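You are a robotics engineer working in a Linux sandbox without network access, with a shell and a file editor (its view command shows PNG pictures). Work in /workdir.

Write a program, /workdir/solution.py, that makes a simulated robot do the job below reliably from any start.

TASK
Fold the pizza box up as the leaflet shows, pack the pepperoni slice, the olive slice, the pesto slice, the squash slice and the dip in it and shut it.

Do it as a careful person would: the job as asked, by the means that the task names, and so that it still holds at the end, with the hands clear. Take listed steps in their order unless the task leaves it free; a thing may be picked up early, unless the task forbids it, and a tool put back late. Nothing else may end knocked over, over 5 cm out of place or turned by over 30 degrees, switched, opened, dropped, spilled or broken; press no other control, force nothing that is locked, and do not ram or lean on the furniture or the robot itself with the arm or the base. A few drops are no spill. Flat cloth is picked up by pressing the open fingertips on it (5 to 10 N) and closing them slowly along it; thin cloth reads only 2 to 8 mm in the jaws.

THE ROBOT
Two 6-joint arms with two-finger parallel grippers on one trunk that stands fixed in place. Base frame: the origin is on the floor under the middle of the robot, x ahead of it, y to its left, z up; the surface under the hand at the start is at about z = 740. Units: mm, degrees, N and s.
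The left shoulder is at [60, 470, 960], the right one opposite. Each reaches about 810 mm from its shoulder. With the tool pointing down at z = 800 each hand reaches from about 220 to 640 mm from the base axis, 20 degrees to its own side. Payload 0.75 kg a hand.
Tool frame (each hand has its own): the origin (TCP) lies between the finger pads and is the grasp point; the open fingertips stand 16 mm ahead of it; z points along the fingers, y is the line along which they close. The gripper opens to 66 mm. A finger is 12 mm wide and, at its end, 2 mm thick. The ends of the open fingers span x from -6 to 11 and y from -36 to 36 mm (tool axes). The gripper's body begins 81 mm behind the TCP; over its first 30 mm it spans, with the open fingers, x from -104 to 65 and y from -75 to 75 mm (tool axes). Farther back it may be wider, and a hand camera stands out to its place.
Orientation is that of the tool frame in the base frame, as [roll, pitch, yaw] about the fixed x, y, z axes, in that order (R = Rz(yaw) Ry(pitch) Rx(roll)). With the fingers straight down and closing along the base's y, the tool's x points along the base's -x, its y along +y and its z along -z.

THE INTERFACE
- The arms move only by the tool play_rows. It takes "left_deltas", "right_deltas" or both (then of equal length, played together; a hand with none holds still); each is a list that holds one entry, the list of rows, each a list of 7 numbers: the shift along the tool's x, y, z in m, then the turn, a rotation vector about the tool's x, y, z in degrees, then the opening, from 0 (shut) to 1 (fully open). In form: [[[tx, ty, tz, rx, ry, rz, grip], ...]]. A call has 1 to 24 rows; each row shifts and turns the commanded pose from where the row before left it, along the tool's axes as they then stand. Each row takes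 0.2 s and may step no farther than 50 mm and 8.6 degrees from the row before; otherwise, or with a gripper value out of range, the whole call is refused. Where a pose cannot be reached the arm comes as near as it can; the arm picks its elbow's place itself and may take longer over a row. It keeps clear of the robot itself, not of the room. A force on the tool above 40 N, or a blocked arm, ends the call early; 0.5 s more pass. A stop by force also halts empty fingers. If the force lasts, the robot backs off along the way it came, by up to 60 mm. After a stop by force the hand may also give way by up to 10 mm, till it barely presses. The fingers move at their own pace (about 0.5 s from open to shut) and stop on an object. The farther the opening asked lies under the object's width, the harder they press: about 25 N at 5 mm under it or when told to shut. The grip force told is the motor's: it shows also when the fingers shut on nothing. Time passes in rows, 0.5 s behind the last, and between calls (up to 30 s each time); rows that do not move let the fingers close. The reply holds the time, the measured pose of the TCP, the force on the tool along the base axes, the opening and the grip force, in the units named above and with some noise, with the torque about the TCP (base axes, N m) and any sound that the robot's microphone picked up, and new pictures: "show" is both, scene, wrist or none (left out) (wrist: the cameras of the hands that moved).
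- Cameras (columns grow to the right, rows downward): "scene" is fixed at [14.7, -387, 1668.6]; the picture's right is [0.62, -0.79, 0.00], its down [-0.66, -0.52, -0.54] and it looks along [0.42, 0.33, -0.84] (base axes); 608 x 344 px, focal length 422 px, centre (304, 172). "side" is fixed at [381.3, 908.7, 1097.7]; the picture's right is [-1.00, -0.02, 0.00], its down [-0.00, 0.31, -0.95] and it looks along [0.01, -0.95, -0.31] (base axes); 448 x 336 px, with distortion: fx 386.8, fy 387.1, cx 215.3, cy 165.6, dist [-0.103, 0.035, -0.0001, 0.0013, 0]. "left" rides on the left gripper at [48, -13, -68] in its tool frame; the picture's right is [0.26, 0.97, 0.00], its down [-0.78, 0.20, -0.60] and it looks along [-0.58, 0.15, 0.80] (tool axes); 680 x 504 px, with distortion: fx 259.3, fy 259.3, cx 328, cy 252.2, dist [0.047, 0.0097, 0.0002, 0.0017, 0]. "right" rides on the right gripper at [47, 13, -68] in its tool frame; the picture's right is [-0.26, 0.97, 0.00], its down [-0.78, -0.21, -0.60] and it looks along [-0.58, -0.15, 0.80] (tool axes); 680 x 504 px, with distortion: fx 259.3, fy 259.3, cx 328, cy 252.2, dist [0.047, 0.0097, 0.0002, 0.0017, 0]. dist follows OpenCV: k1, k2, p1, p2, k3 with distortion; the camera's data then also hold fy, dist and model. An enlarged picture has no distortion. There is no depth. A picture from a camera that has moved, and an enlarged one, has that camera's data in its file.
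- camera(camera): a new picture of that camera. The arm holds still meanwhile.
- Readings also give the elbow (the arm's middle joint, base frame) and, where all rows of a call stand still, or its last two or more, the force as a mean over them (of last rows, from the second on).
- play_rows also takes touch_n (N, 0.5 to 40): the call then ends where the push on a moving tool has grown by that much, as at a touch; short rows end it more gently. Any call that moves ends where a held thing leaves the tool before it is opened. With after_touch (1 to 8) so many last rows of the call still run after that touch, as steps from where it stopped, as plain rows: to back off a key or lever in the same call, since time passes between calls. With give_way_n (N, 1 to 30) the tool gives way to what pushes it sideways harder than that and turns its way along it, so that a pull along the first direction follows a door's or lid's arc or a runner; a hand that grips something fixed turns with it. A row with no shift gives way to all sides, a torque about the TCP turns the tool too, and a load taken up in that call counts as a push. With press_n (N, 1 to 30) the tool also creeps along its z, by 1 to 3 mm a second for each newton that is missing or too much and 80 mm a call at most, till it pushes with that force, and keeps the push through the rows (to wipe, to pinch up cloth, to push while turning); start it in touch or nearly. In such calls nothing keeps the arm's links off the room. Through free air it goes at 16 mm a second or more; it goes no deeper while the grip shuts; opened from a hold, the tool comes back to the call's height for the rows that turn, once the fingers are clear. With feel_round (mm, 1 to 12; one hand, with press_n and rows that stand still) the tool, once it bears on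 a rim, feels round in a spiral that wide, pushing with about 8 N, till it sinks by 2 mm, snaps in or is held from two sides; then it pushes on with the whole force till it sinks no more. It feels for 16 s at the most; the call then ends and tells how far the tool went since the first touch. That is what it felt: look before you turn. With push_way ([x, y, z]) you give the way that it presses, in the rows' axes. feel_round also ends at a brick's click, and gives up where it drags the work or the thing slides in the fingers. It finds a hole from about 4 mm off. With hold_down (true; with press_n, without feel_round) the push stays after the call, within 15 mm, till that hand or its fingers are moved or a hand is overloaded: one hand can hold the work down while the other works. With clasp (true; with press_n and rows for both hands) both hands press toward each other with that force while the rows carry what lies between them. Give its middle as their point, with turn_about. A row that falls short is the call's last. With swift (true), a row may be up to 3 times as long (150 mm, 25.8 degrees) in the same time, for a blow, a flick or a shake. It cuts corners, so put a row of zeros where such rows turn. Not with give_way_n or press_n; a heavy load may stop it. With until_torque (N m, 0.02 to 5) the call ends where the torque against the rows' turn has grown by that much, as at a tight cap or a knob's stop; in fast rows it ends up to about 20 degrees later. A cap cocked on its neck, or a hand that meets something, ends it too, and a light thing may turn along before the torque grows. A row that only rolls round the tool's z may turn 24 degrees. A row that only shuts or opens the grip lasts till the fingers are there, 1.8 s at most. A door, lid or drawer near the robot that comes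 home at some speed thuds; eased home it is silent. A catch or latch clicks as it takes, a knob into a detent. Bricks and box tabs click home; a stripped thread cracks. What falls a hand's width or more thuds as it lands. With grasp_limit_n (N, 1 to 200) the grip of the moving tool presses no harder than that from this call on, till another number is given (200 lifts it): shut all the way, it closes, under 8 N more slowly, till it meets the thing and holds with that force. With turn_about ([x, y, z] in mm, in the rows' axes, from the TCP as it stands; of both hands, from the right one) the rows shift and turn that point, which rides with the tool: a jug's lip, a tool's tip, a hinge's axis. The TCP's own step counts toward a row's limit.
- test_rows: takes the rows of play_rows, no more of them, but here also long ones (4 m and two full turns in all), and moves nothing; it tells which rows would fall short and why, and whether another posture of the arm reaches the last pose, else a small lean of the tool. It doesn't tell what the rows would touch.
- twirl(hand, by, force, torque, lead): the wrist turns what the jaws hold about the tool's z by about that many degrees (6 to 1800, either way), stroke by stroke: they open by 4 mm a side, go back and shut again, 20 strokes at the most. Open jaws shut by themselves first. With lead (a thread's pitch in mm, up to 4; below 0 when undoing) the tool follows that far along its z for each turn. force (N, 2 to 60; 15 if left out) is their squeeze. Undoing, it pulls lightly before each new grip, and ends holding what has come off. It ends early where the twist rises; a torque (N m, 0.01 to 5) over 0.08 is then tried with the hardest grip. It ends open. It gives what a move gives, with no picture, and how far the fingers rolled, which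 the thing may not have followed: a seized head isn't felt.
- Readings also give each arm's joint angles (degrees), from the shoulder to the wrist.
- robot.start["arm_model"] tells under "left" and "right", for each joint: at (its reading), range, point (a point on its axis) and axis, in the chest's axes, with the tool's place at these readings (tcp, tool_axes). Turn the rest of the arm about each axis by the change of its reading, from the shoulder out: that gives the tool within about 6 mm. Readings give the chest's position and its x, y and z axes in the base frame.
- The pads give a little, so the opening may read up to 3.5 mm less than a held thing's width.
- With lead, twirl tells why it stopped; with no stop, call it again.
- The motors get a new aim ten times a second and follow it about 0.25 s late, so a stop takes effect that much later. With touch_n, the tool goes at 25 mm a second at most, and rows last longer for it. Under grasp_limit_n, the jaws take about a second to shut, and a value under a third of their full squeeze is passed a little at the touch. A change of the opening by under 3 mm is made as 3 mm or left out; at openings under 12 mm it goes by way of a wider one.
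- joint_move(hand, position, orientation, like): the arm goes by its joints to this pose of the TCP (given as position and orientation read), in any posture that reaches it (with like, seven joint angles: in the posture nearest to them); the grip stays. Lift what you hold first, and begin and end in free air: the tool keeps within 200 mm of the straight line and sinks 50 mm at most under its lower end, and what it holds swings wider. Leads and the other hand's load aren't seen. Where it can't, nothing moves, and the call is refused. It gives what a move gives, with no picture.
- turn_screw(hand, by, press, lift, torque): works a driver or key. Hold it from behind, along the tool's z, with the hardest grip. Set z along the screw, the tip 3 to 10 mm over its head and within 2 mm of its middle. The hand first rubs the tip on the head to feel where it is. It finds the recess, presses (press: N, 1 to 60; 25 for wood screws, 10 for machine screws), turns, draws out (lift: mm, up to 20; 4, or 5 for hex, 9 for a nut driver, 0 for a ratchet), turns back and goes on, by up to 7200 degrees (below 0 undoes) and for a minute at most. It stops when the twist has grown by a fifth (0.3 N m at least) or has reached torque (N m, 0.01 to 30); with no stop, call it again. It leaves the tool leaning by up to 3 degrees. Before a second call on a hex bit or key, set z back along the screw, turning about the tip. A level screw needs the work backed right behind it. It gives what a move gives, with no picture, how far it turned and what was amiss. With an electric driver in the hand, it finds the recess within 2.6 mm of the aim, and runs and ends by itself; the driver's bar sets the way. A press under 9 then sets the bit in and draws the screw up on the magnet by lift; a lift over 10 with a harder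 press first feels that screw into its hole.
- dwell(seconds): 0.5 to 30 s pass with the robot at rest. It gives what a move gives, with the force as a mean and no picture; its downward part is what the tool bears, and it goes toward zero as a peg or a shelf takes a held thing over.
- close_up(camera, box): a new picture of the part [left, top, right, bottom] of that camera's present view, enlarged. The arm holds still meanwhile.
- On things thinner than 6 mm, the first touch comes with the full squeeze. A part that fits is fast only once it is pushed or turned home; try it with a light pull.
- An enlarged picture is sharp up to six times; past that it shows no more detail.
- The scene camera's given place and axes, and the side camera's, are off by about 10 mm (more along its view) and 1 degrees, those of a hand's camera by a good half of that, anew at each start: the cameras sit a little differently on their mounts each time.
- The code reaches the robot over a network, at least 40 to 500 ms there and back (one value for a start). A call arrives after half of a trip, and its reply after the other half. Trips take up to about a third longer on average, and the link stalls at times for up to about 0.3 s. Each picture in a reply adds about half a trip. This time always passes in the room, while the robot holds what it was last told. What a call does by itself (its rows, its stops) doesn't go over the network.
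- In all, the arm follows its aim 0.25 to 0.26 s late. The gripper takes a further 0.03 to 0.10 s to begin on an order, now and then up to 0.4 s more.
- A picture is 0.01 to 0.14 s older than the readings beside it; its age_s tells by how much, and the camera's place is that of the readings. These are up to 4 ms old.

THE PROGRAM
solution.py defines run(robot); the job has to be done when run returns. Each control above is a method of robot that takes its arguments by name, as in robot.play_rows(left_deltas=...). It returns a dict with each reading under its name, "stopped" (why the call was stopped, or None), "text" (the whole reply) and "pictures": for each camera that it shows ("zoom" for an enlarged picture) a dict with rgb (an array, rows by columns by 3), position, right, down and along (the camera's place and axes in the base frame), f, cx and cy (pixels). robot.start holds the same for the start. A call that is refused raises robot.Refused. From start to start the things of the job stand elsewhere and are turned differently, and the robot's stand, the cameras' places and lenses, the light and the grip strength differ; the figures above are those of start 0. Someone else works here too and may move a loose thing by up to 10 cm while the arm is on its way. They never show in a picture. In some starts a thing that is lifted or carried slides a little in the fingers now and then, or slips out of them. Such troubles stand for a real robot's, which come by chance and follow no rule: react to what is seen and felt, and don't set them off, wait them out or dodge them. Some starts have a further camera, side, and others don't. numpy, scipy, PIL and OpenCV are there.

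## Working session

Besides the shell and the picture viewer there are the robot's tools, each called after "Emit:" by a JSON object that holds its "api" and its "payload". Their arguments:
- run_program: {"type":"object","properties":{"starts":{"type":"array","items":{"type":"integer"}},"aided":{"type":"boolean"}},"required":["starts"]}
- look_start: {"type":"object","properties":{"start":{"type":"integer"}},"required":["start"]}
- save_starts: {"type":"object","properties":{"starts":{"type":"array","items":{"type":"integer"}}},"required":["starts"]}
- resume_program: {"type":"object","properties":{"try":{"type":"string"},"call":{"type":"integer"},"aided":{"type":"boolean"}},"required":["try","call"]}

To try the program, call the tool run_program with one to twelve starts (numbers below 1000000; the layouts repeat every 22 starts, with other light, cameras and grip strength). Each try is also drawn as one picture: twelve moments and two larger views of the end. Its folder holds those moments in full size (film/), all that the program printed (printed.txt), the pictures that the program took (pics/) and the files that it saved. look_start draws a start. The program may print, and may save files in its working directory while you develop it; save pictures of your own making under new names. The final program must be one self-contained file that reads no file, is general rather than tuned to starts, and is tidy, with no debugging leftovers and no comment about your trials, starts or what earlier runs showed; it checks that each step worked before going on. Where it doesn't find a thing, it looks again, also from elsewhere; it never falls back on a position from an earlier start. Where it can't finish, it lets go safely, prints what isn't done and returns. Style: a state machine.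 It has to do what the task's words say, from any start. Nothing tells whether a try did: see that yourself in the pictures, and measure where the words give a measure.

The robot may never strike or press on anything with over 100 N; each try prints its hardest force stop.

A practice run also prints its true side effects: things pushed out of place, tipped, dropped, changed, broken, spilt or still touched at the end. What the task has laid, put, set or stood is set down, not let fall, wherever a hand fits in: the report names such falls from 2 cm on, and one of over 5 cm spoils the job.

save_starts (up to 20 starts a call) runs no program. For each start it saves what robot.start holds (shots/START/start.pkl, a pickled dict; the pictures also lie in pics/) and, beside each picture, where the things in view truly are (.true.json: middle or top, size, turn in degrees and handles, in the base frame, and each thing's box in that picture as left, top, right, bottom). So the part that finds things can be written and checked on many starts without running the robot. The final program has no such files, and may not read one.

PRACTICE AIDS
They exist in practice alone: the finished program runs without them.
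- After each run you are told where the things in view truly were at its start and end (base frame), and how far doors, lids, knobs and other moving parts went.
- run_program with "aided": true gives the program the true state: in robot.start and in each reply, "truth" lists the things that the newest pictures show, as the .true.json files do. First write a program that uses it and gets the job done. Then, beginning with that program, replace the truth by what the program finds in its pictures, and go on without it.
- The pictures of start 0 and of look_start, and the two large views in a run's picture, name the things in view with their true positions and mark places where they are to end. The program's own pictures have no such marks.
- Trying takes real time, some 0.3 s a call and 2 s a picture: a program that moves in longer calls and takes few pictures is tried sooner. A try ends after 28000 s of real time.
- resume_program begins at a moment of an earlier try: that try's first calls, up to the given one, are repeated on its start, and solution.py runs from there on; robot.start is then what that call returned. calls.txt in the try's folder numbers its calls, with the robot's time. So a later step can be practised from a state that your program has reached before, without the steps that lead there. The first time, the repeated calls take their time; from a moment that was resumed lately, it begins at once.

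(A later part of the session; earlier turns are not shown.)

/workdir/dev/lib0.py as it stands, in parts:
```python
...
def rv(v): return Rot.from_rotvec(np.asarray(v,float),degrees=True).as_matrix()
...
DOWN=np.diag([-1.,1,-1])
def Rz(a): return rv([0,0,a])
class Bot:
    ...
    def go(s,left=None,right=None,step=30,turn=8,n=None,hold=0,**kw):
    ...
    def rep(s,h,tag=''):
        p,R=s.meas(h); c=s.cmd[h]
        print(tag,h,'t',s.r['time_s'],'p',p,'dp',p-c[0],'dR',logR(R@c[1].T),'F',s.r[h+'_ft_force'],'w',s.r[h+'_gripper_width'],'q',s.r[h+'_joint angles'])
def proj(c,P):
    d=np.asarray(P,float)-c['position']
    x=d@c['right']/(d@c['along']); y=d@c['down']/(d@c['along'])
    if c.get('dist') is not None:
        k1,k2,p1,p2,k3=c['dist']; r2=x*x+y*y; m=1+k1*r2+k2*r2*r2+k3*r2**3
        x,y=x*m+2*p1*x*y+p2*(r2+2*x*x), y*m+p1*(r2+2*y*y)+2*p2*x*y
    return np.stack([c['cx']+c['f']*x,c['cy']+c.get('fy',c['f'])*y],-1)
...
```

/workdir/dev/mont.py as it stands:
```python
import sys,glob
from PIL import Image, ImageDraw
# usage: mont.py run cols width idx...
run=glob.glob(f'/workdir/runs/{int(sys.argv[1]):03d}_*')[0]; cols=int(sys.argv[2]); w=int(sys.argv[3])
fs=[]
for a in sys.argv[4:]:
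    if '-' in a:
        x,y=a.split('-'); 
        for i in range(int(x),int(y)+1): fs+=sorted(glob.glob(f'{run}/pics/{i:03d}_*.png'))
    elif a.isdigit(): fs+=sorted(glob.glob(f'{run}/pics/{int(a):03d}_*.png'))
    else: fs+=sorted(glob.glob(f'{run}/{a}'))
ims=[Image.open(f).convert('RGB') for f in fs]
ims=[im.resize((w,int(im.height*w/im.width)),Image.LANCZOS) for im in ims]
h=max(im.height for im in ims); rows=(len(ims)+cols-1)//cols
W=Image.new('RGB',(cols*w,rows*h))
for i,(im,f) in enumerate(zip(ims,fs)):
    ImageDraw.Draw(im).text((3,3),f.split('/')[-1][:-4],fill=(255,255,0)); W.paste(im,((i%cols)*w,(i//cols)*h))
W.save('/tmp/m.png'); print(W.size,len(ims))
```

View /tmp/m.png

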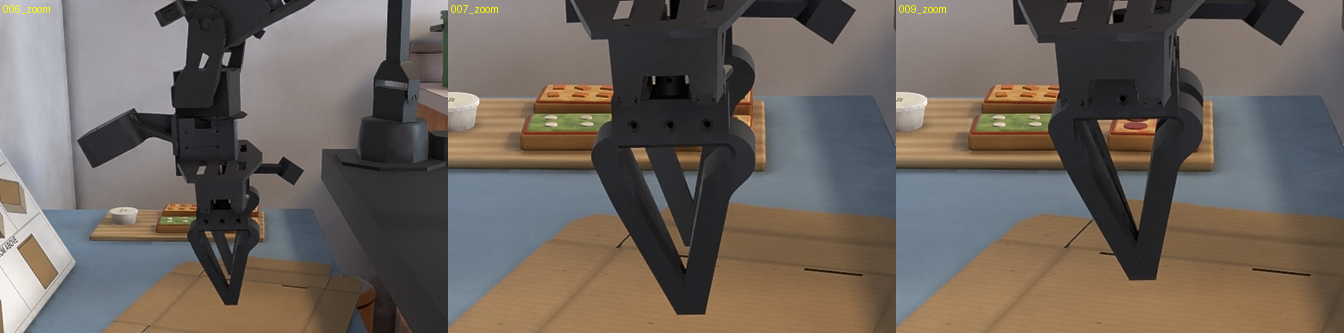

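```bash
cd /workdir; python3 dev/mont.py 4 3 500 12-14 17 18 15 19 20 22
```

```text
(1500, 1113) 9
```

View /tmp/m.png

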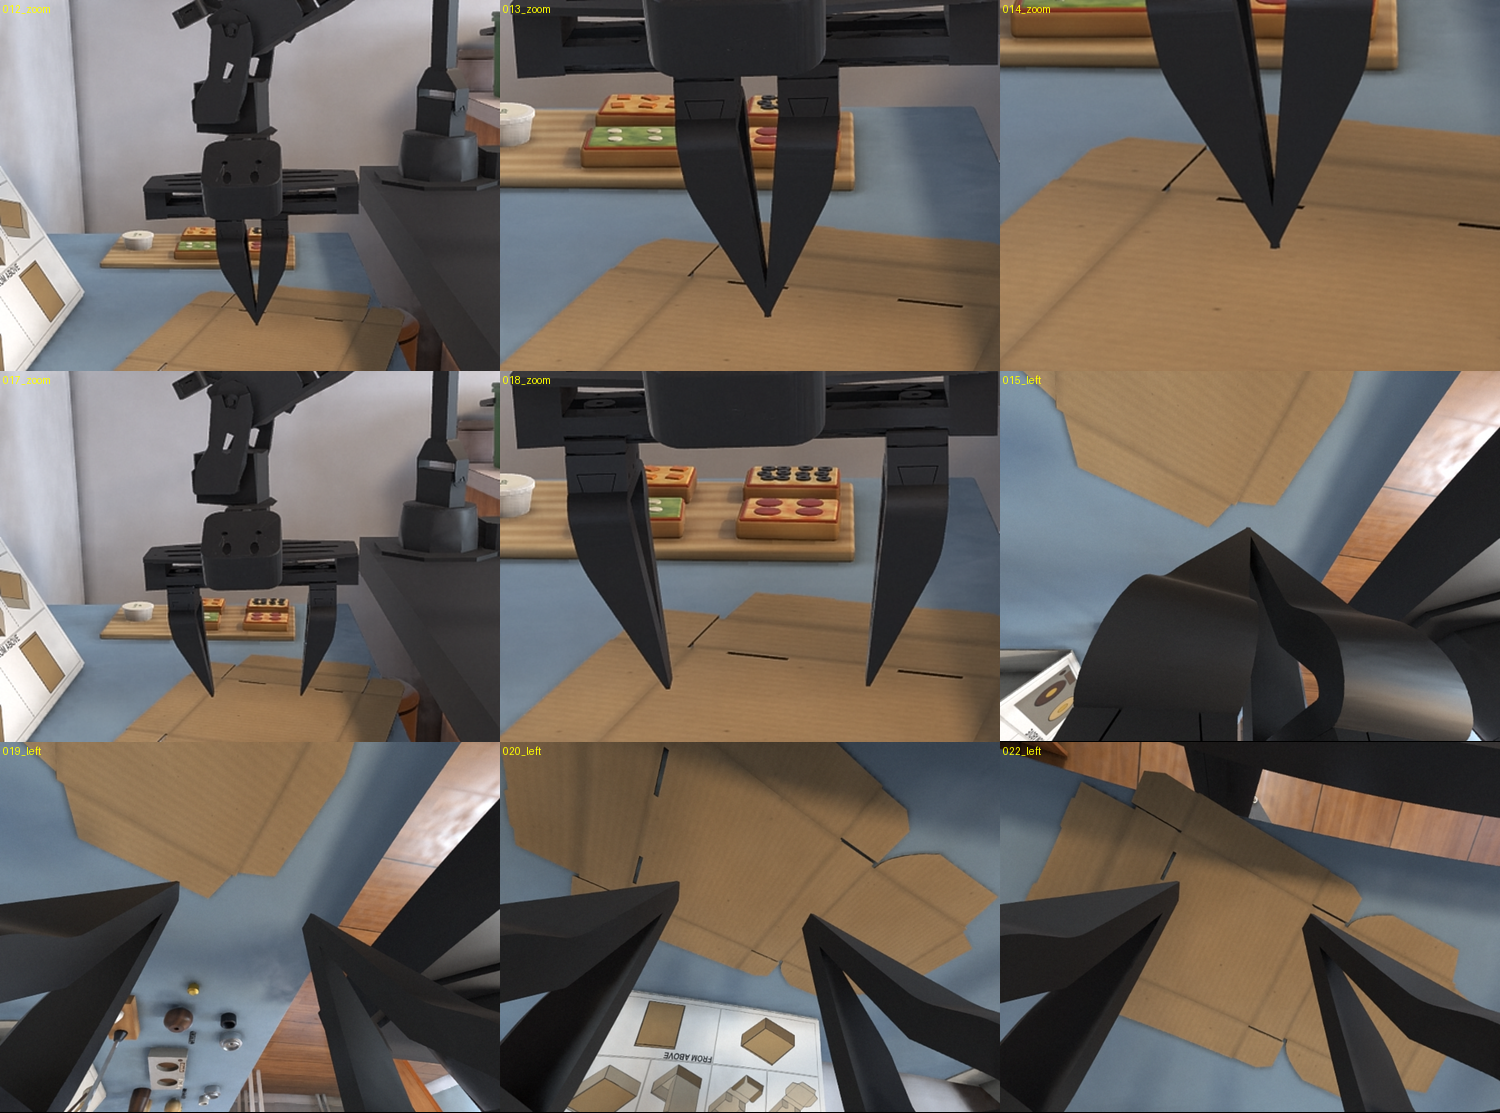

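```bash
cd /workdir; python3 dev/mont.py 4 2 750 26-29
```

```text
(1500, 848) 4
```

View /tmp/m.png

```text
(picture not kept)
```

```bash
cd /workdir; python3 -c "
import json,glob,numpy as np
acc={}
for i in range(22):
    T={}
    for f in glob.glob(f'shots/{i}/pics/*.true.json'):
        for t in json.load(open(f))['things']: T[t['name']]=t
    b=T['pizza box']; c=np.array(b['centre'])
    # refine yaw by pivots
    a=np.radians(b['yaw'])
    R=np.array([[np.cos(a),np.sin(a),0],[-np.sin(a),np.cos(a),0],[0,0,1]])
    for n,t in T.items():
        if n.startswith('pizza box '):
            for k in ('centre','pivot','top'):
                if k in t: acc.setdefault((n,k),[]).append(R@(np.array(t[k])-c))
            if 'handles' in t: acc.setdefault((n,'h'),[]).append(R@(np.array(t['handles'][0])-c))
            if 'axis' in t: acc.setdefault((n,'axis'),[]).append(R@(np.array(t['axis'])))
for k,v in acc.items(): print(k,np.mean(v,0).round(1),len(v))
"
```

```text
('pizza box inside', 'top') [-0.   1.4  1. ] 22
('pizza box left side', 'centre') [-116.7    0.2    0. ] 22
('pizza box left side', 'pivot') [-91.3   0.    0. ] 22
('pizza box left side', 'axis') [0. 1. 0.] 22
('pizza box front wall', 'centre') [  -0.2 -121.1    0. ] 22
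('pizza box front wall', 'pivot') [  0.  -95.7   0. ] 22
('pizza box front wall', 'axis') [-1.  0.  0.] 22
('pizza box left front ear', 'centre') [-116.5 -121.9    0. ] 22
('pizza box left front ear', 'pivot') [-117.2  -92.6    0. ] 22
('pizza box left front ear', 'h') [-106.2 -144.5    0. ] 22
('pizza box left front ear', 'axis') [-1.  0.  0.] 22
('pizza box wall top', 'centre') [-1.000e-01 -1.491e+02  0.000e+00] 22
('pizza box wall top', 'pivot') [  -0.2 -146.     0. ] 22
('pizza box wall top', 'axis') [-1.  0.  0.] 22
('pizza box inner wall', 'centre') [  -0.2 -176.8    0. ] 19
('pizza box inner wall', 'pivot') [  -0.2 -152.     0. ] 19
('pizza box inner wall', 'h') [  -0.5 -193.8    0. ] 19
('pizza box inner wall', 'axis') [-1.  0.  0.] 19
('pizza box right side', 'centre') [ 1.166e+02 -1.000e-01  0.000e+00] 16
('pizza box right side', 'pivot') [91.4 -0.   0. ] 16
('pizza box right side', 'axis') [ 0. -1.  0.] 16
('pizza box left back ear', 'centre') [-116.2  120.4    0. ] 22
('pizza box left back ear', 'pivot') [-117.    92.8    0. ] 22
('pizza box left back ear', 'h') [-106.   141.5    0. ] 22
('pizza box left back ear', 'axis') [ 1. -0.  0.] 22
('pizza box right front ear', 'centre') [ 116.3 -122.3    0. ] 9
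('pizza box right front ear', 'pivot') [116.9 -93.    0. ] 9
('pizza box right front ear', 'h') [ 111.9 -144.9    0. ] 9
('pizza box right front ear', 'axis') [-1. -0.  0.] 9
('pizza box back wall', 'centre') [1.00e-01 1.21e+02 0.00e+00] 20
('pizza box back wall', 'pivot') [ 0.  95.6  0. ] 20
('pizza box back wall', 'axis') [1. 0. 0.] 20
('pizza box right back ear', 'centre') [115.6 121.1   0. ] 2
('pizza box right back ear', 'pivot') [116.1  93.6   0. ] 2
('pizza box right back ear', 'h') [111.1 142.2   0. ] 2
('pizza box right back ear', 'axis') [1. 0. 0.] 2
('pizza box left lid wing', 'centre') [-106.1  241.5    0. ] 6
('pizza box left lid wing', 'pivot') [-86.2 238.2   0. ] 6
('pizza box left lid wing', 'h') [-121.1  253.4    0. ] 6
('pizza box left lid wing', 'axis') [0. 1. 0.] 6
```

```bash
cd /workdir; cat > dev/rect.py <<'E'
import sys,json,numpy as np,cv2
exec(open('/workdir/dev/lib0.py').read())
def load(f):
    c=json.load(open(f[:-4]+'.json')); c={k:(np.array(v) if isinstance(v,list) else v) for k,v in c.items()}
    c['rgb']=cv2.imread(f)[...,::-1].copy(); return c
if __name__=='__main__':
    s=3
    U,V=np.meshgrid(np.arange(-170,170,1/s),np.arange(-230,400,1/s),indexing='ij')
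    R=Rz(-17.3); P=np.stack([U,V,0*U+0.8],-1)@R.T+[361,43,741]
    out=np.zeros(U.shape+(3,),np.uint8)
    for i in (26,28,27,29):
        c=load(f'/workdir/runs/004_start0/pics/0{i}_zoom.png')
        uv=proj(c,P).astype(np.float32)-0.5
        im=cv2.remap(c['rgb'],uv[...,0],uv[...,1],cv2.INTER_CUBIC)
        m=(uv[...,0]>1)&(uv[...,0]<606)&(uv[...,1]>1)&(uv[...,1]<342)
        out[m]=im[m]
    cv2.imwrite('/tmp/r.png',out[...,::-1])
E
python3 dev/rect.py
```

```text
(no output)
```

View /tmp/r.png

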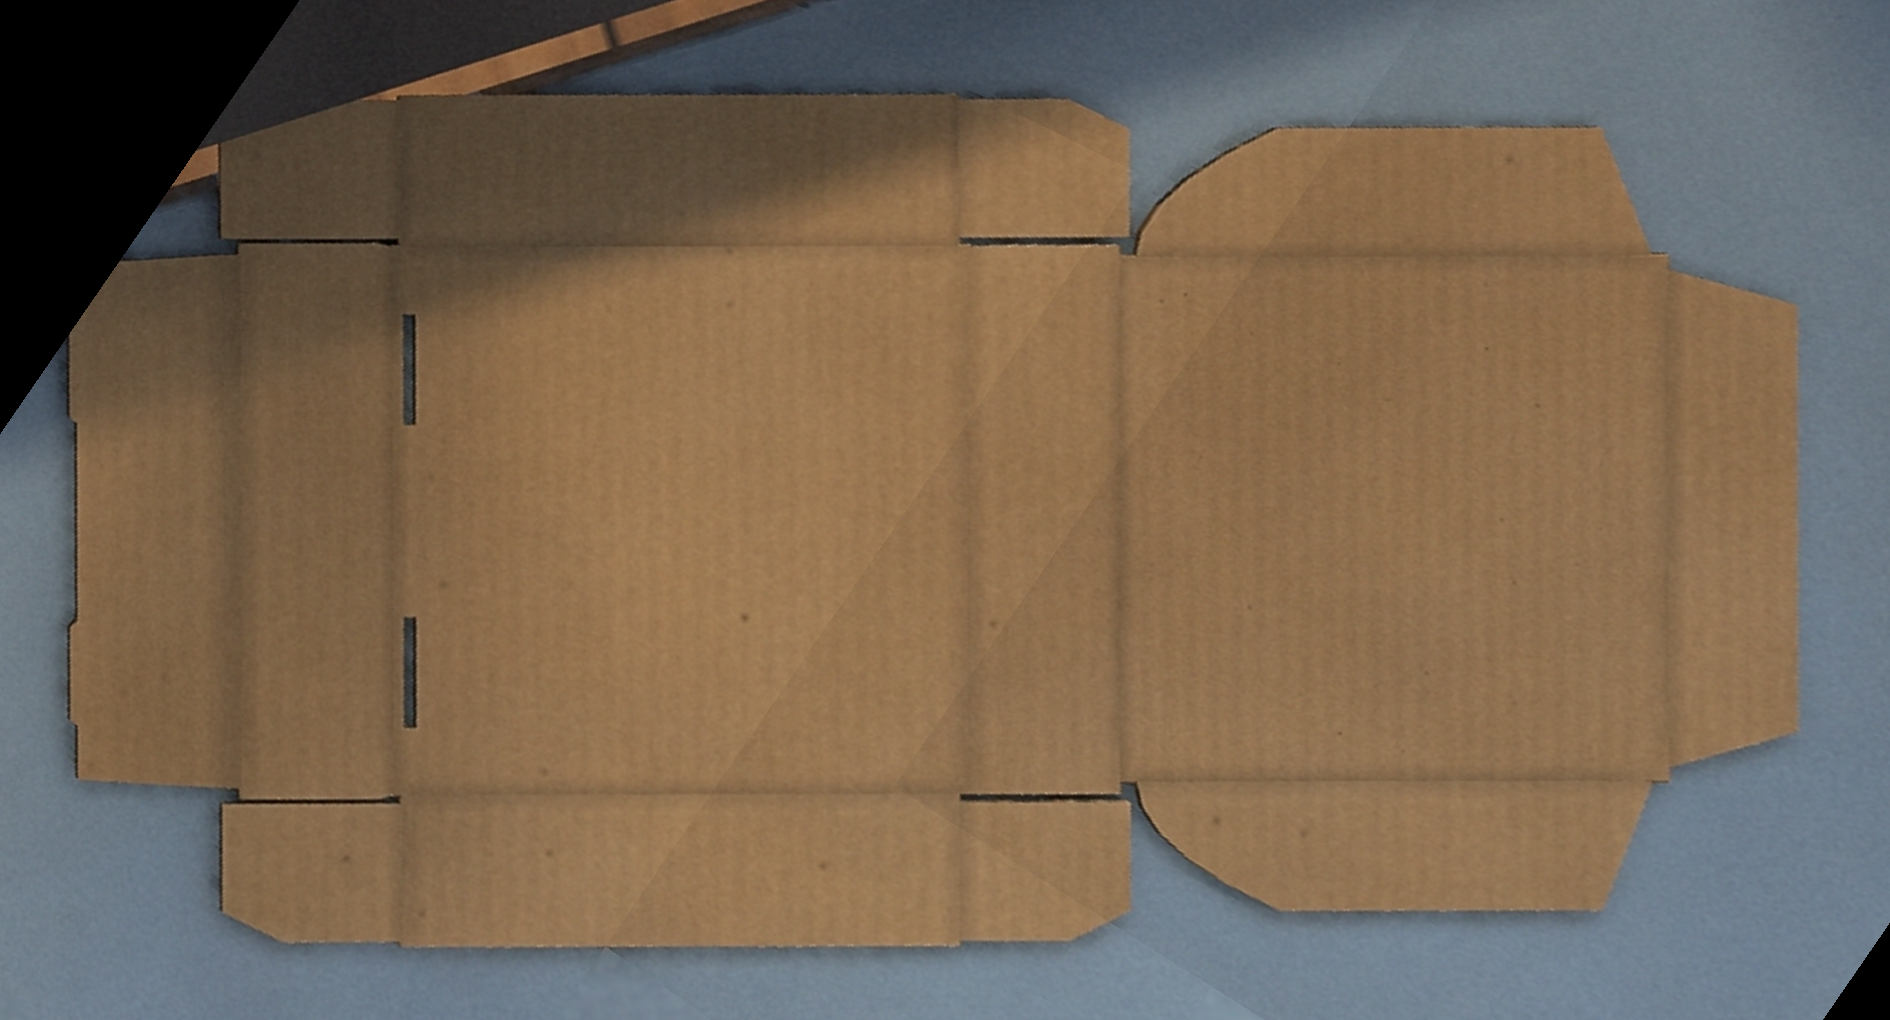

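```bash
cd /workdir/dev
cat > vis0.py <<'E'
def mirror(half):
    return half+[(-u,v) for u,v in reversed(half)]
def flipped(poly):
    return [(-u,v) for u,v in reversed(poly)]
SIDE=[(91.3,-93.3),(141.6,-93.3),(141.6,93.3),(91.3,93.3)]
FEAR=[(93.8,-152.7),(130,-152.7),(140.3,-132),(140.3,-92.8),(93.8,-92.8)]
BEAR=[(93.8,92.8),(140.3,92.8),(140.3,130.5),(130.3,150),(93.8,150)]
WING=[(86.2,152.3),(93,153.5),(101,158.5),(109,166),(117,176.5),(124,188),(130.3,200),(130.3,307),(87.5,323),(86.2,323)]
PANELS={
 'base':(None,None,None,mirror([(91.3,-95.7),(91.3,95.7)])),
 'far':('base',(91.3,0),(0,-1),SIDE),
 'near':('base',(-91.3,0),(0,1),flipped(SIDE)),
 'far_front':('far',(117,-92.8),(-1,0),FEAR),
 'near_front':('near',(-117,-92.8),(-1,0),flipped(FEAR)),
 'far_back':('far',(117,92.8),(1,0),BEAR),
 'near_back':('near',(-117,92.8),(1,0),flipped(BEAR)),
 'front':('base',(0,-95.7),(-1,0),mirror([(92.3,-146.2),(92.3,-95.7)])),
 'top':('front',(0,-146.2),(-1,0),mirror([(89,-152),(89,-146.2)])),
 'inner':('top',(0,-152),(-1,0),mirror([(33,-201),(35,-203.3),(66,-203.3),(68,-201),(85.5,-201),(88.7,-152)])),
 'back':('base',(0,95.7),(1,0),mirror([(91.7,95.7),(91.7,146.5)])),
 'lid':('back',(0,146.5),(1,0),mirror([(87.5,146.5),(87.5,329.5)])),
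 'far_wing':('lid',(86.2,238),(0,-1),WING),
 'near_wing':('lid',(-86.2,238),(0,1),flipped(WING)),
 'flap':('lid',(0,329.5),(1,0),mirror([(82.3,329.5),(71.3,372.5)])),
}
def frames(ang):
    F={'base':(np.eye(3),np.zeros(3))}
    for n,(par,p,a,_) in PANELS.items():
        if par is None: continue
        R=rv(np.array([*a,0.])*ang.get(n,0.)); p=np.array([*p,0.]); Rp,tp=F[par]
        F[n]=(Rp@R,Rp@(p-R@p)+tp)
    return F
def inside(poly,q):
    P=np.array(poly); A=P; B=np.roll(P,-1,0); x=q[:,0:1]; y=q[:,1:2]
    c=((A[:,1]>y)!=(B[:,1]>y))&(x<(B[:,0]-A[:,0])*(y-A[:,1])/(B[:,1]-A[:,1]+1e-12)+A[:,0])
    return c.sum(1)%2==1
def outline(step=5):
    pts=[];nr=[]
    for n,(_,_,_,poly) in PANELS.items():
        P=np.array(poly,float)
        for a,b in zip(P,np.roll(P,-1,0)):
            L=np.linalg.norm(b-a)
            if L<5: continue
            t=(b-a)/L; k=max(1,int(L/step))
            for s in (np.arange(k)+.5)/k: pts.append(a+(b-a)*s); nr.append([t[1],-t[0]])
    pts=np.array(pts);nr=np.array(nr); ok=np.ones(len(pts),bool)
    for _,_,_,poly in PANELS.values(): ok&=~inside(poly,pts+nr*5)
    z=np.zeros((ok.sum(),1))
    return np.hstack([pts[ok],z]),np.hstack([nr[ok],z])
OUT_P,OUT_N=outline()
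def camR(c):
    U,_,V=np.linalg.svd(np.array([c['right'],c['down'],c['along']],float).T); return U@V
def pix(c,X):
    z=np.maximum(X[...,2],1e-3); x=X[...,0]/z; y=X[...,1]/z
    if c.get('dist') is not None:
        k1,k2,p1,p2,k3=c['dist']; r2=np.minimum(x*x+y*y,4); m=1+k1*r2+k2*r2*r2+k3*r2**3
        x,y=x*m+2*p1*x*y+p2*(r2+2*x*x), y*m+p1*(r2+2*y*y)+2*p2*x*y
    return np.stack([c['cx']-.5+c['f']*x,c['cy']-.5+c.get('fy',c['f'])*y],-1)
def samp(im,uv):
    uv=uv.astype(np.float32)
    return cv2.remap(im,uv[...,0],uv[...,1],cv2.INTER_LINEAR,borderMode=cv2.BORDER_CONSTANT)
def fit_flat(c,R,t,reach=(40,25,14,8,4,3,3),sr=5.,st=15.):
    """R,t: camera axes / place in the box frame"""
    im=cv2.GaussianBlur(c['rgb'].astype(np.float32),(0,0),0.7); H,W=im.shape[:2]
    x=np.zeros(6); R0,t0=R,t
    def P(x,pts): return pix(c,(pts-t0-x[3:])@(rv(x[:3])@R0))
    for L in reach:
        uv=P(x,OUT_P); n=P(x,OUT_P+OUT_N)-uv; tg=P(x,OUT_P+np.cross([0,0,1],OUT_N))-uv
        m=np.stack([tg[:,1],-tg[:,0]],1); m*=np.sign((m*n).sum(1))[:,None]; m/=np.linalg.norm(m,axis=1)[:,None]+1e-9
        s=np.arange(-L-4,L+4.01,.5)
        pr=samp(im,uv[:,None]+s[None,:,None]*m[:,None])
        rb=pr[...,0]-pr[...,2]; sm=pr.sum(-1)+1; ch=rb/sm
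        ins,out=slice(0,-16),slice(16,None)
        good=(ch[:,ins]>0.08)&(ch[:,out]<-0.02)&(pr[:,out,2]>45)&(sm[:,ins]>120)
        g=(rb[:,6:-10]-rb[:,10:-6])*good
        k=np.argmax(g*np.exp(-.5*(s[8:-8]/L)**2),1); i=np.arange(len(k))
        k=np.clip(k,1,g.shape[1]-2); a,b,d=g[i,k-1],g[i,k],g[i,k+1]
        off=s[8:-8][k]+.5*np.clip(.5*(a-d)/(a-2*b+d-1e-6),-1,1)
        ok=(b>8)&(uv[:,0]>3)&(uv[:,0]<W-4)&(uv[:,1]>3)&(uv[:,1]<H-4)&(((OUT_P-t0-x[3:])@(rv(x[:3])@R0))[:,2]>30)
        tgt=(uv+off[:,None]*m)[ok]; m=m[ok]; pts=OUT_P[ok]
        if len(pts)<8: return None
        for it in range(4):
            f=lambda x:((P(x,pts)-tgt)*m).sum(1)
            r=f(x); J=np.stack([(f(x+e*.01)-r)/.01 for e in np.eye(6)],1)
            sg=max(.4,L/8); w=1/(1+(r/(2*sg))**2)/sg**2/3
            Pr=np.diag([1/sr**2]*3+[1/st**2]*3); A=J.T@(J*w[:,None])+Pr
            x=x-np.linalg.solve(A,J.T@(w*r)+Pr@x)
    r=f(x)
    return dict(R=rv(x[:3])@R0,t=t0+x[3:],x=x,n=int((abs(r)<1).sum()),rms=float(np.median(abs(r))),cov=np.linalg.inv(A),tgt=tgt,uv=P(x,OUT_P))
E
cat > e2.py <<'E'
def aim(az,tilt,spin=0):
    """tool leaning so that it points toward azimuth az; spin: azimuth of the camera's forward (-x)"""
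    return rv(np.array([np.sin(np.radians(az)),-np.cos(np.radians(az)),0])*tilt)@Rz(spin)@DOWN
def run(robot):
    b=Bot(robot); P=np.array; D=[]
    def shot(h,p,R,g=1):
        b.go(**{h:(P(p,float),R,g)},hold=1,show='wrist'); b.rep(h)
        D.append((h,{k:v for k,v in b.r.items() if k not in('text',)}))
    b.go(left=(P([350,300,950.]),DOWN),right=(P([350,-350,1000.]),DOWN))
    for p,R in [([380,300,830],aim(0,0,0)),([380,300,830],aim(0,0,-90)),([380,300,790],aim(0,0,-90)),([380,300,830],aim(0,0,90)),([380,150,830],aim(0,0,-60)),([380,150,830],aim(-60,30,-60)),([380,150,830],aim(-60,50,-60)),
                ([380,150,830],aim(-60,30,30)),([380,150,830],aim(120,25,-60)),([380,50,830],aim(0,0,-60)),([380,0,830],aim(-60,30,-60)),([480,0,830],aim(-50,30,-50)),([380,-80,830],aim(-60,45,-60)),([380,150,830],aim(0,0,-60))]:
        shot('left',p,R)
    shot('left',[380,150,830],aim(0,0,-60),0)
    b.go(left=(P([350,400,950.]),DOWN))
    for p,R in [([380,-150,830],aim(0,0,60)),([380,-150,830],aim(60,30,60)),([380,-150,830],aim(60,50,60)),
                ([380,-150,830],aim(60,30,-30)),([380,-50,830],aim(0,0,60)),([380,0,830],aim(60,30,60)),([480,0,830],aim(50,30,50)),([380,80,830],aim(60,45,60)),([380,-150,830],aim(0,0,60))]:
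        shot('right',p,R)
    shot('right',[380,-150,830],aim(0,0,60),0)
    pickle.dump(D,open('D.pkl','wb'))
E
cat lib0.py e2.py > ../solution.py
```

```text
(no output)
```

Emit:
{"api": "run_program", "payload": {"starts": [6,8], "aided": true}}

```text
start 6: the program ran to its end; ended at 64 s after 27 calls; force stops 0; side effects: none; picture: runs/005_start6/film.png
truly, at the start (base frame, mm): pizza box middle [366.0, 38.0, 741.0], turned 2.0 degrees; pepperoni slice middle [312.0, -312.0, 759.0], turned -89.0 degrees; pizza box inside top [366.0, 39.0, 742.0], turned 2.0 degrees; olive slice middle [317.0, -402.0, 759.0], turned -88.0 degrees; pesto slice middle [419.0, -306.0, 759.0], turned -84.0 degrees; squash slice middle [425.0, -396.0, 759.0], turned -88.0 degrees; dip middle [524.0, -345.0, 760.0], turned -87.0 degrees; pizza box left side middle [249.0, 34.0, 741.0], turned to 0.0 degrees (shut 90.0, open 0.0); pizza box left front ear middle [254.0, -88.0, 741.0], turned to -0.0 degrees (shut 90.0, open 0.0); serving board middle [419.0, -351.0, 745.0], turned -87.0 degrees; pizza box front wall middle [370.0, -83.0, 741.0], turned to -0.0 degrees (shut 90.0, open 0.0); pizza box wall top middle [371.0, -111.0, 741.0], turned to -0.0 degrees (shut 90.0, open 0.0); pizza box inner wall middle [372.0, -139.0, 741.0], turned to 0.0 degrees (shut 90.0, open 0.0); pizza box left back ear middle [246.0, 154.0, 741.0], turned to 0.0 degrees (shut 90.0, open 0.0); pizza box back wall middle [362.0, 159.0, 741.0], turned to -0.0 degrees (shut 90.0, open 0.0); pizza box right side middle [482.0, 42.0, 741.0], turned to 0.0 degrees (shut 90.0, open 0.0)
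truly, at the end (base frame, mm): pizza box middle [366.0, 38.0, 741.0], turned 2.0 degrees; pepperoni slice middle [312.0, -312.0, 759.0], turned -89.0 degrees; pizza box inside top [366.0, 39.0, 742.0], turned 2.0 degrees; olive slice middle [317.0, -402.0, 759.0], turned -88.0 degrees; pesto slice middle [419.0, -306.0, 759.0], turned -84.0 degrees; squash slice middle [425.0, -396.0, 759.0], turned -88.0 degrees; dip middle [524.0, -345.0, 760.0], turned -87.0 degrees; pizza box inner wall middle [372.0, -139.0, 741.0], turned to 0.0 degrees (shut 90.0, open 0.0); pizza box wall top middle [371.0, -111.0, 741.0], turned to -0.0 degrees (shut 90.0, open 0.0); pizza box front wall middle [370.0, -83.0, 741.0], turned to -0.0 degrees (shut 90.0, open 0.0); pizza box right front ear middle [486.0, -80.0, 741.0], turned to -0.0 degrees (shut 90.0, open 0.0); pizza box left front ear middle [254.0, -88.0, 741.0], turned to -0.0 degrees (shut 90.0, open 0.0); pizza box lid flap middle [354.0, 387.0, 741.0], turned to 0.0 degrees (shut 90.0, open 0.0); serving board middle [419.0, -351.0, 745.0], turned -87.0 degrees; pizza box right side middle [482.0, 42.0, 741.0], turned to 0.0 degrees (shut 90.0, open 0.0); pizza box lid middle [358.0, 275.0, 741.0], turned to 0.0 degrees (shut 90.0, open 0.0)
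truly, parts that move: pizza box left side turns from 90 (shut) to 0 (open) degrees: 0 at the start, 0 to 0 on the way, 0 at the end; pizza box left front ear turns from 90 (shut) to 0 (open) degrees: -0 at the start, -0 to -0 on the way, -0 at the end; pizza box front wall turns from 90 (shut) to 0 (open) degrees: -0 at the start, -0 to -0 on the way, -0 at the end; pizza box wall top turns from 90 (shut) to 0 (open) degrees: -0 at the start, -0 to -0 on the way, -0 at the end; pizza box inner wall turns from 90 (shut) to 0 (open) degrees: 0 at the start, 0 to 0 on the way, 0 at the end; pizza box left back ear turns from 90 (shut) to 0 (open) degrees: 0 at the start, 0 to 0 on the way, 0 at the end; pizza box back wall turns from 90 (shut) to 0 (open) degrees: -0 at the start, -0 to -0 on the way, -0 at the end; pizza box right side turns from 90 (shut) to 0 (open) degrees: 0 at the start, 0 to 0 on the way, 0 at the end
 149.6 831.1] dp [-1.  -0.4  1.1] dR [-0.5  0.3  0.5] F [-12.0, 13.2, 0.3] w 66.0 q [47.2, 45.7, 0.0, 66.7, -4.6, 91.9, -11.6]
 left t 30.9 p [380.3  50.8 819.1] dp [  0.3   0.8 -10.9] dR [ 0.7  0.8 -0.1] F [12.8, -17.2, -4.2] w 66.0 q [52.5, 44.7, 0.0, 67.3, 0.2, 69.0, -7.7]
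 left t 32.5 p [380.    1.1 820.7] dp [ 0.   1.1 -9.3] dR [0.7 0.8 0.5] F [9.7, -13.6, -6.8] w 66.0 q [54.8, 36.2, 0.0, 88.7, 5.9, 26.4, -9.3]
 left t 34.1 p [480.6   2.2 831.6] dp [0.6 2.2 1.6] dR [-0.2  0.4  0.1] F [-12.4, 13.3, 0.6] w 66.0 q [47.6, 45.6, 0.0, 68.6, 2.6, 36.0, -4.0]
 left t 35.9 p [377.5 -81.  818.3] dp [ -2.5  -1.  -11.7] dR [0.8 0.6 0.1] F [7.9, -14.8, -6.1] w 66.0 q [60.1, 44.1, 0.0, 81.0, -0.3, 11.0, 0.4]
 left t 38.3 p [378.8 146.5 822.8] dp [-1.2 -3.5 -7.2] dR [-0.1  0.9  0.4] F [6.6, -6.5, -5.6] w 66.0 q [45.1, 31.0, 0.0, 92.2, 0.8, 57.5, -15.0]
 left t 39.7 p [378.8 146.9 823. ] dp [-1.2 -3.1 -7. ] dR [0.  0.9 0.5] F [10.4, -10.2, -4.2] w 0.0 q [45.1, 30.9, 0.0, 92.3, 0.7, 57.5, -14.9]
 right t 44.9 p [ 379.8 -156.2  828.5] dp [-0.2 -6.2 -1.5] dR [-0.6  0.4 -0.4] F [-7.7, -8.3, 3.0] w 66.0 q [44.6, 29.4, 0.0, 93.8, -0.2, 57.5, -15.0]
 right t 46.5 p [ 379.3 -152.8  821.7] dp [-0.7 -2.8 -8.3] dR [-0.9  0.8  0.1] F [8.6, 7.5, -5.6] w 66.0 q [40.6, 20.2, 0.0, 118.2, 33.8, 17.2, -49.9]
 right t 48.2 p [ 382.4 -149.6  833.2] dp [2.4 0.4 3.2] dR [-0.3 -0.3  0.2] F [0.8, 0.4, 4.0] w 66.0 q [37.5, 20.1, 0.0, 129.8, 134.8, 24.1, -152.9]
 right t 51.4 p [ 379.1 -152.4  827.7] dp [-0.9 -2.4 -2.3] dR [-0.9  0.2  0.2] F [-5.9, -5.2, -0.7] w 66.0 q [40.9, 19.2, 0.0, 118.4, 32.2, 17.1, 41.7]
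 right t 54.6 p [378.8 -52.9 826.9] dp [-1.2 -2.9 -3.1] dR [-0.4  0.1 -0.5] F [-10.1, -12.7, 1.0] w 66.0 q [52.7, 43.0, 0.0, 68.9, -0.2, 68.5, -6.8]
 right t 56.2 p [380.1  -4.9 814.3] dp [  0.1  -4.9 -15.7] dR [-1.9  0.8 -0.2] F [6.6, 9.4, -5.6] w 66.0 q [54.7, 36.7, 0.0, 88.7, 4.7, 26.9, -8.9]
 right t 57.8 p [480.3  -3.2 827. ] dp [ 0.3 -3.2 -3. ] dR [-0.7  0.4  0. ] F [-10.7, -11.4, 2.3] w 66.0 q [47.7, 46.1, 0.0, 68.3, 1.5, 36.5, -3.4]
 right t 59.6 p [379.   78.4 812.5] dp [ -1.   -1.6 -17.5] dR [-2.1  0.6  0.3] F [9.4, 13.0, -6.4] w 66.0 q [59.8, 44.7, 0.0, 80.4, -0.2, 12.0, -0.6]
 right t 62.0 p [ 379.  -153.2  822. ] dp [-1.  -3.2 -8. ] dR [-0.9  0.6 -0.3] F [10.6, 10.0, -5.9] w 66.0 q [44.9, 30.5, 0.0, 93.2, -0.2, 57.5, -14.7]
 right t 63.5 p [ 378.  -154.2  822.4] dp [-2.  -4.2 -7.6] dR [-1.   0.8 -0.3] F [10.7, 11.4, -4.3] w 0.0 q [44.9, 30.4, 0.0, 93.2, -0.2, 57.7, -14.7]

start 8: the program ran to its end; ended at 75 s after 27 calls; force stops 0; side effects: none; picture: runs/005_start8/film.png
truly, at the start (base frame, mm): pizza box middle [355.0, 49.0, 741.0], turned 3.0 degrees; pepperoni slice middle [326.0, -290.0, 759.0], turned -89.0 degrees; pizza box inside top [355.0, 50.0, 742.0], turned 3.0 degrees; olive slice middle [332.0, -380.0, 759.0], turned -88.0 degrees; pesto slice middle [434.0, -284.0, 759.0], turned -84.0 degrees; squash slice middle [440.0, -374.0, 759.0], turned -88.0 degrees; dip middle [539.0, -323.0, 760.0], turned -87.0 degrees; pizza box left front ear middle [245.0, -78.0, 741.0], turned to -0.0 degrees (shut 90.0, open 0.0); pizza box front wall middle [361.0, -72.0, 741.0], turned to -0.0 degrees (shut 90.0, open 0.0); pizza box left side middle [239.0, 44.0, 741.0], turned to 0.0 degrees (shut 90.0, open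 0.0); pizza box wall top middle [362.0, -100.0, 741.0], turned to -0.0 degrees (shut 90.0, open 0.0); pizza box inner wall middle [363.0, -128.0, 741.0], turned to -0.0 degrees (shut 90.0, open 0.0); pizza box right front ear middle [477.0, -68.0, 741.0], turned to -0.0 degrees (shut 90.0, open 0.0); pizza box right side middle [472.0, 54.0, 741.0], turned to 0.0 degrees (shut 90.0, open 0.0); pizza box left back ear middle [234.0, 164.0, 741.0], turned to 0.0 degrees (shut 90.0, open 0.0); pizza box back wall middle [350.0, 170.0, 741.0], turned to -0.0 degrees (shut 90.0, open 0.0)
truly, at the end (base frame, mm): pizza box middle [355.0, 49.0, 741.0], turned 3.0 degrees; pepperoni slice middle [326.0, -290.0, 759.0], turned -89.0 degrees; pizza box inside top [355.0, 50.0, 742.0], turned 3.0 degrees; olive slice middle [332.0, -380.0, 759.0], turned -88.0 degrees; pesto slice middle [434.0, -284.0, 759.0], turned -84.0 degrees; squash slice middle [440.0, -374.0, 759.0], turned -88.0 degrees; dip middle [539.0, -323.0, 760.0], turned -87.0 degrees; pizza box inner wall middle [363.0, -128.0, 741.0], turned to -0.0 degrees (shut 90.0, open 0.0); pizza box wall top middle [362.0, -100.0, 741.0], turned to -0.0 degrees (shut 90.0, open 0.0); pizza box front wall middle [361.0, -72.0, 741.0], turned to -0.0 degrees (shut 90.0, open 0.0); pizza box right front ear middle [477.0, -68.0, 741.0], turned to -0.0 degrees (shut 90.0, open 0.0); pizza box left front ear middle [245.0, -78.0, 741.0], turned to -0.0 degrees (shut 90.0, open 0.0); serving board middle [434.0, -329.0, 745.0], turned -87.0 degrees; pizza box lid flap middle [340.0, 398.0, 741.0], turned to 0.0 degrees (shut 90.0, open 0.0); pizza box lid middle [345.0, 286.0, 741.0], turned to 0.0 degrees (shut 90.0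, open 0.0); pizza box right side middle [472.0, 54.0, 741.0], turned to 0.0 degrees (shut 90.0, open 0.0)
truly, parts that move: pizza box left front ear turns from 90 (shut) to 0 (open) degrees: -0 at the start, -0 to -0 on the way, -0 at the end; pizza box front wall turns from 90 (shut) to 0 (open) degrees: -0 at the start, -0 to -0 on the way, -0 at the end; pizza box left side turns from 90 (shut) to 0 (open) degrees: 0 at the start, 0 to 0 on the way, 0 at the end; pizza box wall top turns from 90 (shut) to 0 (open) degrees: -0 at the start, -0 to -0 on the way, -0 at the end; pizza box inner wall turns from 90 (shut) to 0 (open) degrees: -0 at the start, -0 to -0 on the way, -0 at the end; pizza box right front ear turns from 90 (shut) to 0 (open) degrees: -0 at the start, -0 to -0 on the way, -0 at the end; pizza box right side turns from 90 (shut) to 0 (open) degrees: 0 at the start, 0 to 0 on the way, 0 at the end; pizza box left back ear turns from 90 (shut) to 0 (open) degrees: 0 at the start, 0 to 0 on the way, 0 at the end
 p [378.8 148.6 831.9] dp [-1.2 -1.4  1.9] dR [-0.8  0.4  0.4] F [-4.4, 5.0, 1.5] w 66.0 q [47.2, 45.7, 0.0, 66.5, -4.5, 92.0, -11.7]
 left t 34.8 p [380.2  50.9 819.4] dp [  0.2   0.9 -10.6] dR [ 0.7  1.  -0.1] F [12.9, -17.6, -3.7] w 66.0 q [52.5, 44.7, 0.0, 67.4, 0.4, 69.1, -7.8]
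 left t 36.8 p [380.5   1.3 820.6] dp [ 0.5  1.3 -9.4] dR [0.9 1.  0.3] F [8.5, -13.3, -5.9] w 66.0 q [54.7, 36.3, 0.0, 88.4, 6.0, 27.0, -9.6]
 left t 38.8 p [478.5  -0.  831.3] dp [-1.5 -0.   1.3] dR [-0.4  0.3  0.2] F [-9.7, 11.0, 2.0] w 66.0 q [47.9, 45.5, 0.0, 68.8, 2.5, 35.6, -3.4]
 left t 41.1 p [380.  -78.4 819.3] dp [  0.    1.6 -10.7] dR [1.  0.8 0.4] F [9.4, -14.9, -6.2] w 66.0 q [59.7, 43.8, 0.0, 81.0, 0.7, 11.5, -0.6]
 left t 43.9 p [378.3 148.8 822.7] dp [-1.7 -1.2 -7.3] dR [0.1 0.8 0.3] F [6.3, -8.1, -5.9] w 66.0 q [45.1, 30.6, 0.0, 92.8, 0.5, 57.2, -15.0]
 left t 45.7 p [378.  149.2 822.8] dp [-2.  -0.8 -7.2] dR [0.  0.9 0. ] F [5.5, -4.7, -6.0] w 0.0 q [45.0, 30.6, 0.0, 92.9, 0.8, 57.2, -15.5]
 right t 51.7 p [ 379.7 -152.4  830.8] dp [-0.3 -2.4  0.8] dR [-0.5 -0.1 -0.1] F [-8.9, -9.1, 0.6] w 66.0 q [45.0, 29.4, 0.0, 93.3, -0.4, 57.7, -14.7]
 right t 53.7 p [ 379.9 -151.2  822.9] dp [-0.1 -1.2 -7.1] dR [-1.1  0.5  0.5] F [8.8, 8.2, -4.8] w 66.0 q [40.8, 20.1, 0.0, 117.9, 32.8, 17.2, -49.0]
 right t 56.1 p [ 383.2 -149.7  832.9] dp [3.2 0.3 2.9] dR [-0.4 -0.7  0.2] F [2.3, 1.5, 3.9] w 66.0 q [37.5, 20.2, 0.0, 129.7, 135.4, 24.2, -153.7]
 right t 59.7 p [ 378.3 -152.6  826.4] dp [-1.7 -2.6 -3.6] dR [-0.7  0.3  0.2] F [-5.1, -3.6, -1.2] w 66.0 q [40.8, 19.3, 0.0, 118.6, 33.5, 16.9, 40.5]
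 right t 63.3 p [381.7 -53.1 828.5] dp [ 1.7 -3.1 -1.5] dR [-0.5  0.2 -0.4] F [-10.3, -12.7, 0.5] w 66.0 q [52.4, 43.2, 0.0, 68.2, -0.2, 69.1, -7.2]
 right t 65.3 p [381.   -4.2 815.2] dp [  1.   -4.2 -14.8] dR [-2.   0.7 -0.1] F [9.9, 12.9, -6.3] w 66.0 q [54.7, 36.8, 0.0, 88.4, 4.6, 27.1, -9.0]
 right t 67.3 p [480.1  -3.2 828.5] dp [ 0.1 -3.2 -1.5] dR [-0.6  0.3 -0.1] F [-11.3, -12.5, 2.0] w 66.0 q [47.7, 45.9, 0.0, 68.4, 1.5, 36.5, -3.3]
 right t 69.6 p [378.9  75.1 812.9] dp [ -1.1  -4.9 -17.1] dR [-2.   0.5  0.3] F [7.8, 14.9, -6.4] w 66.0 q [59.7, 44.1, 0.0, 81.6, 0.1, 11.3, -1.1]
 right t 72.4 p [ 379.8 -152.6  821.9] dp [-0.2 -2.6 -8.1] dR [-1.2  0.7 -0.1] F [3.7, 4.5, -4.7] w 66.0 q [44.9, 30.8, 0.0, 92.7, -0.4, 57.9, -14.8]
 right t 74.2 p [ 380.2 -152.9  822.3] dp [ 0.2 -2.9 -7.7] dR [-1.2  0.6  0. ] F [4.5, 5.0, -5.6] w 0.0 q [44.9, 30.8, 0.0, 92.7, -0.6, 57.9, -14.8]
```

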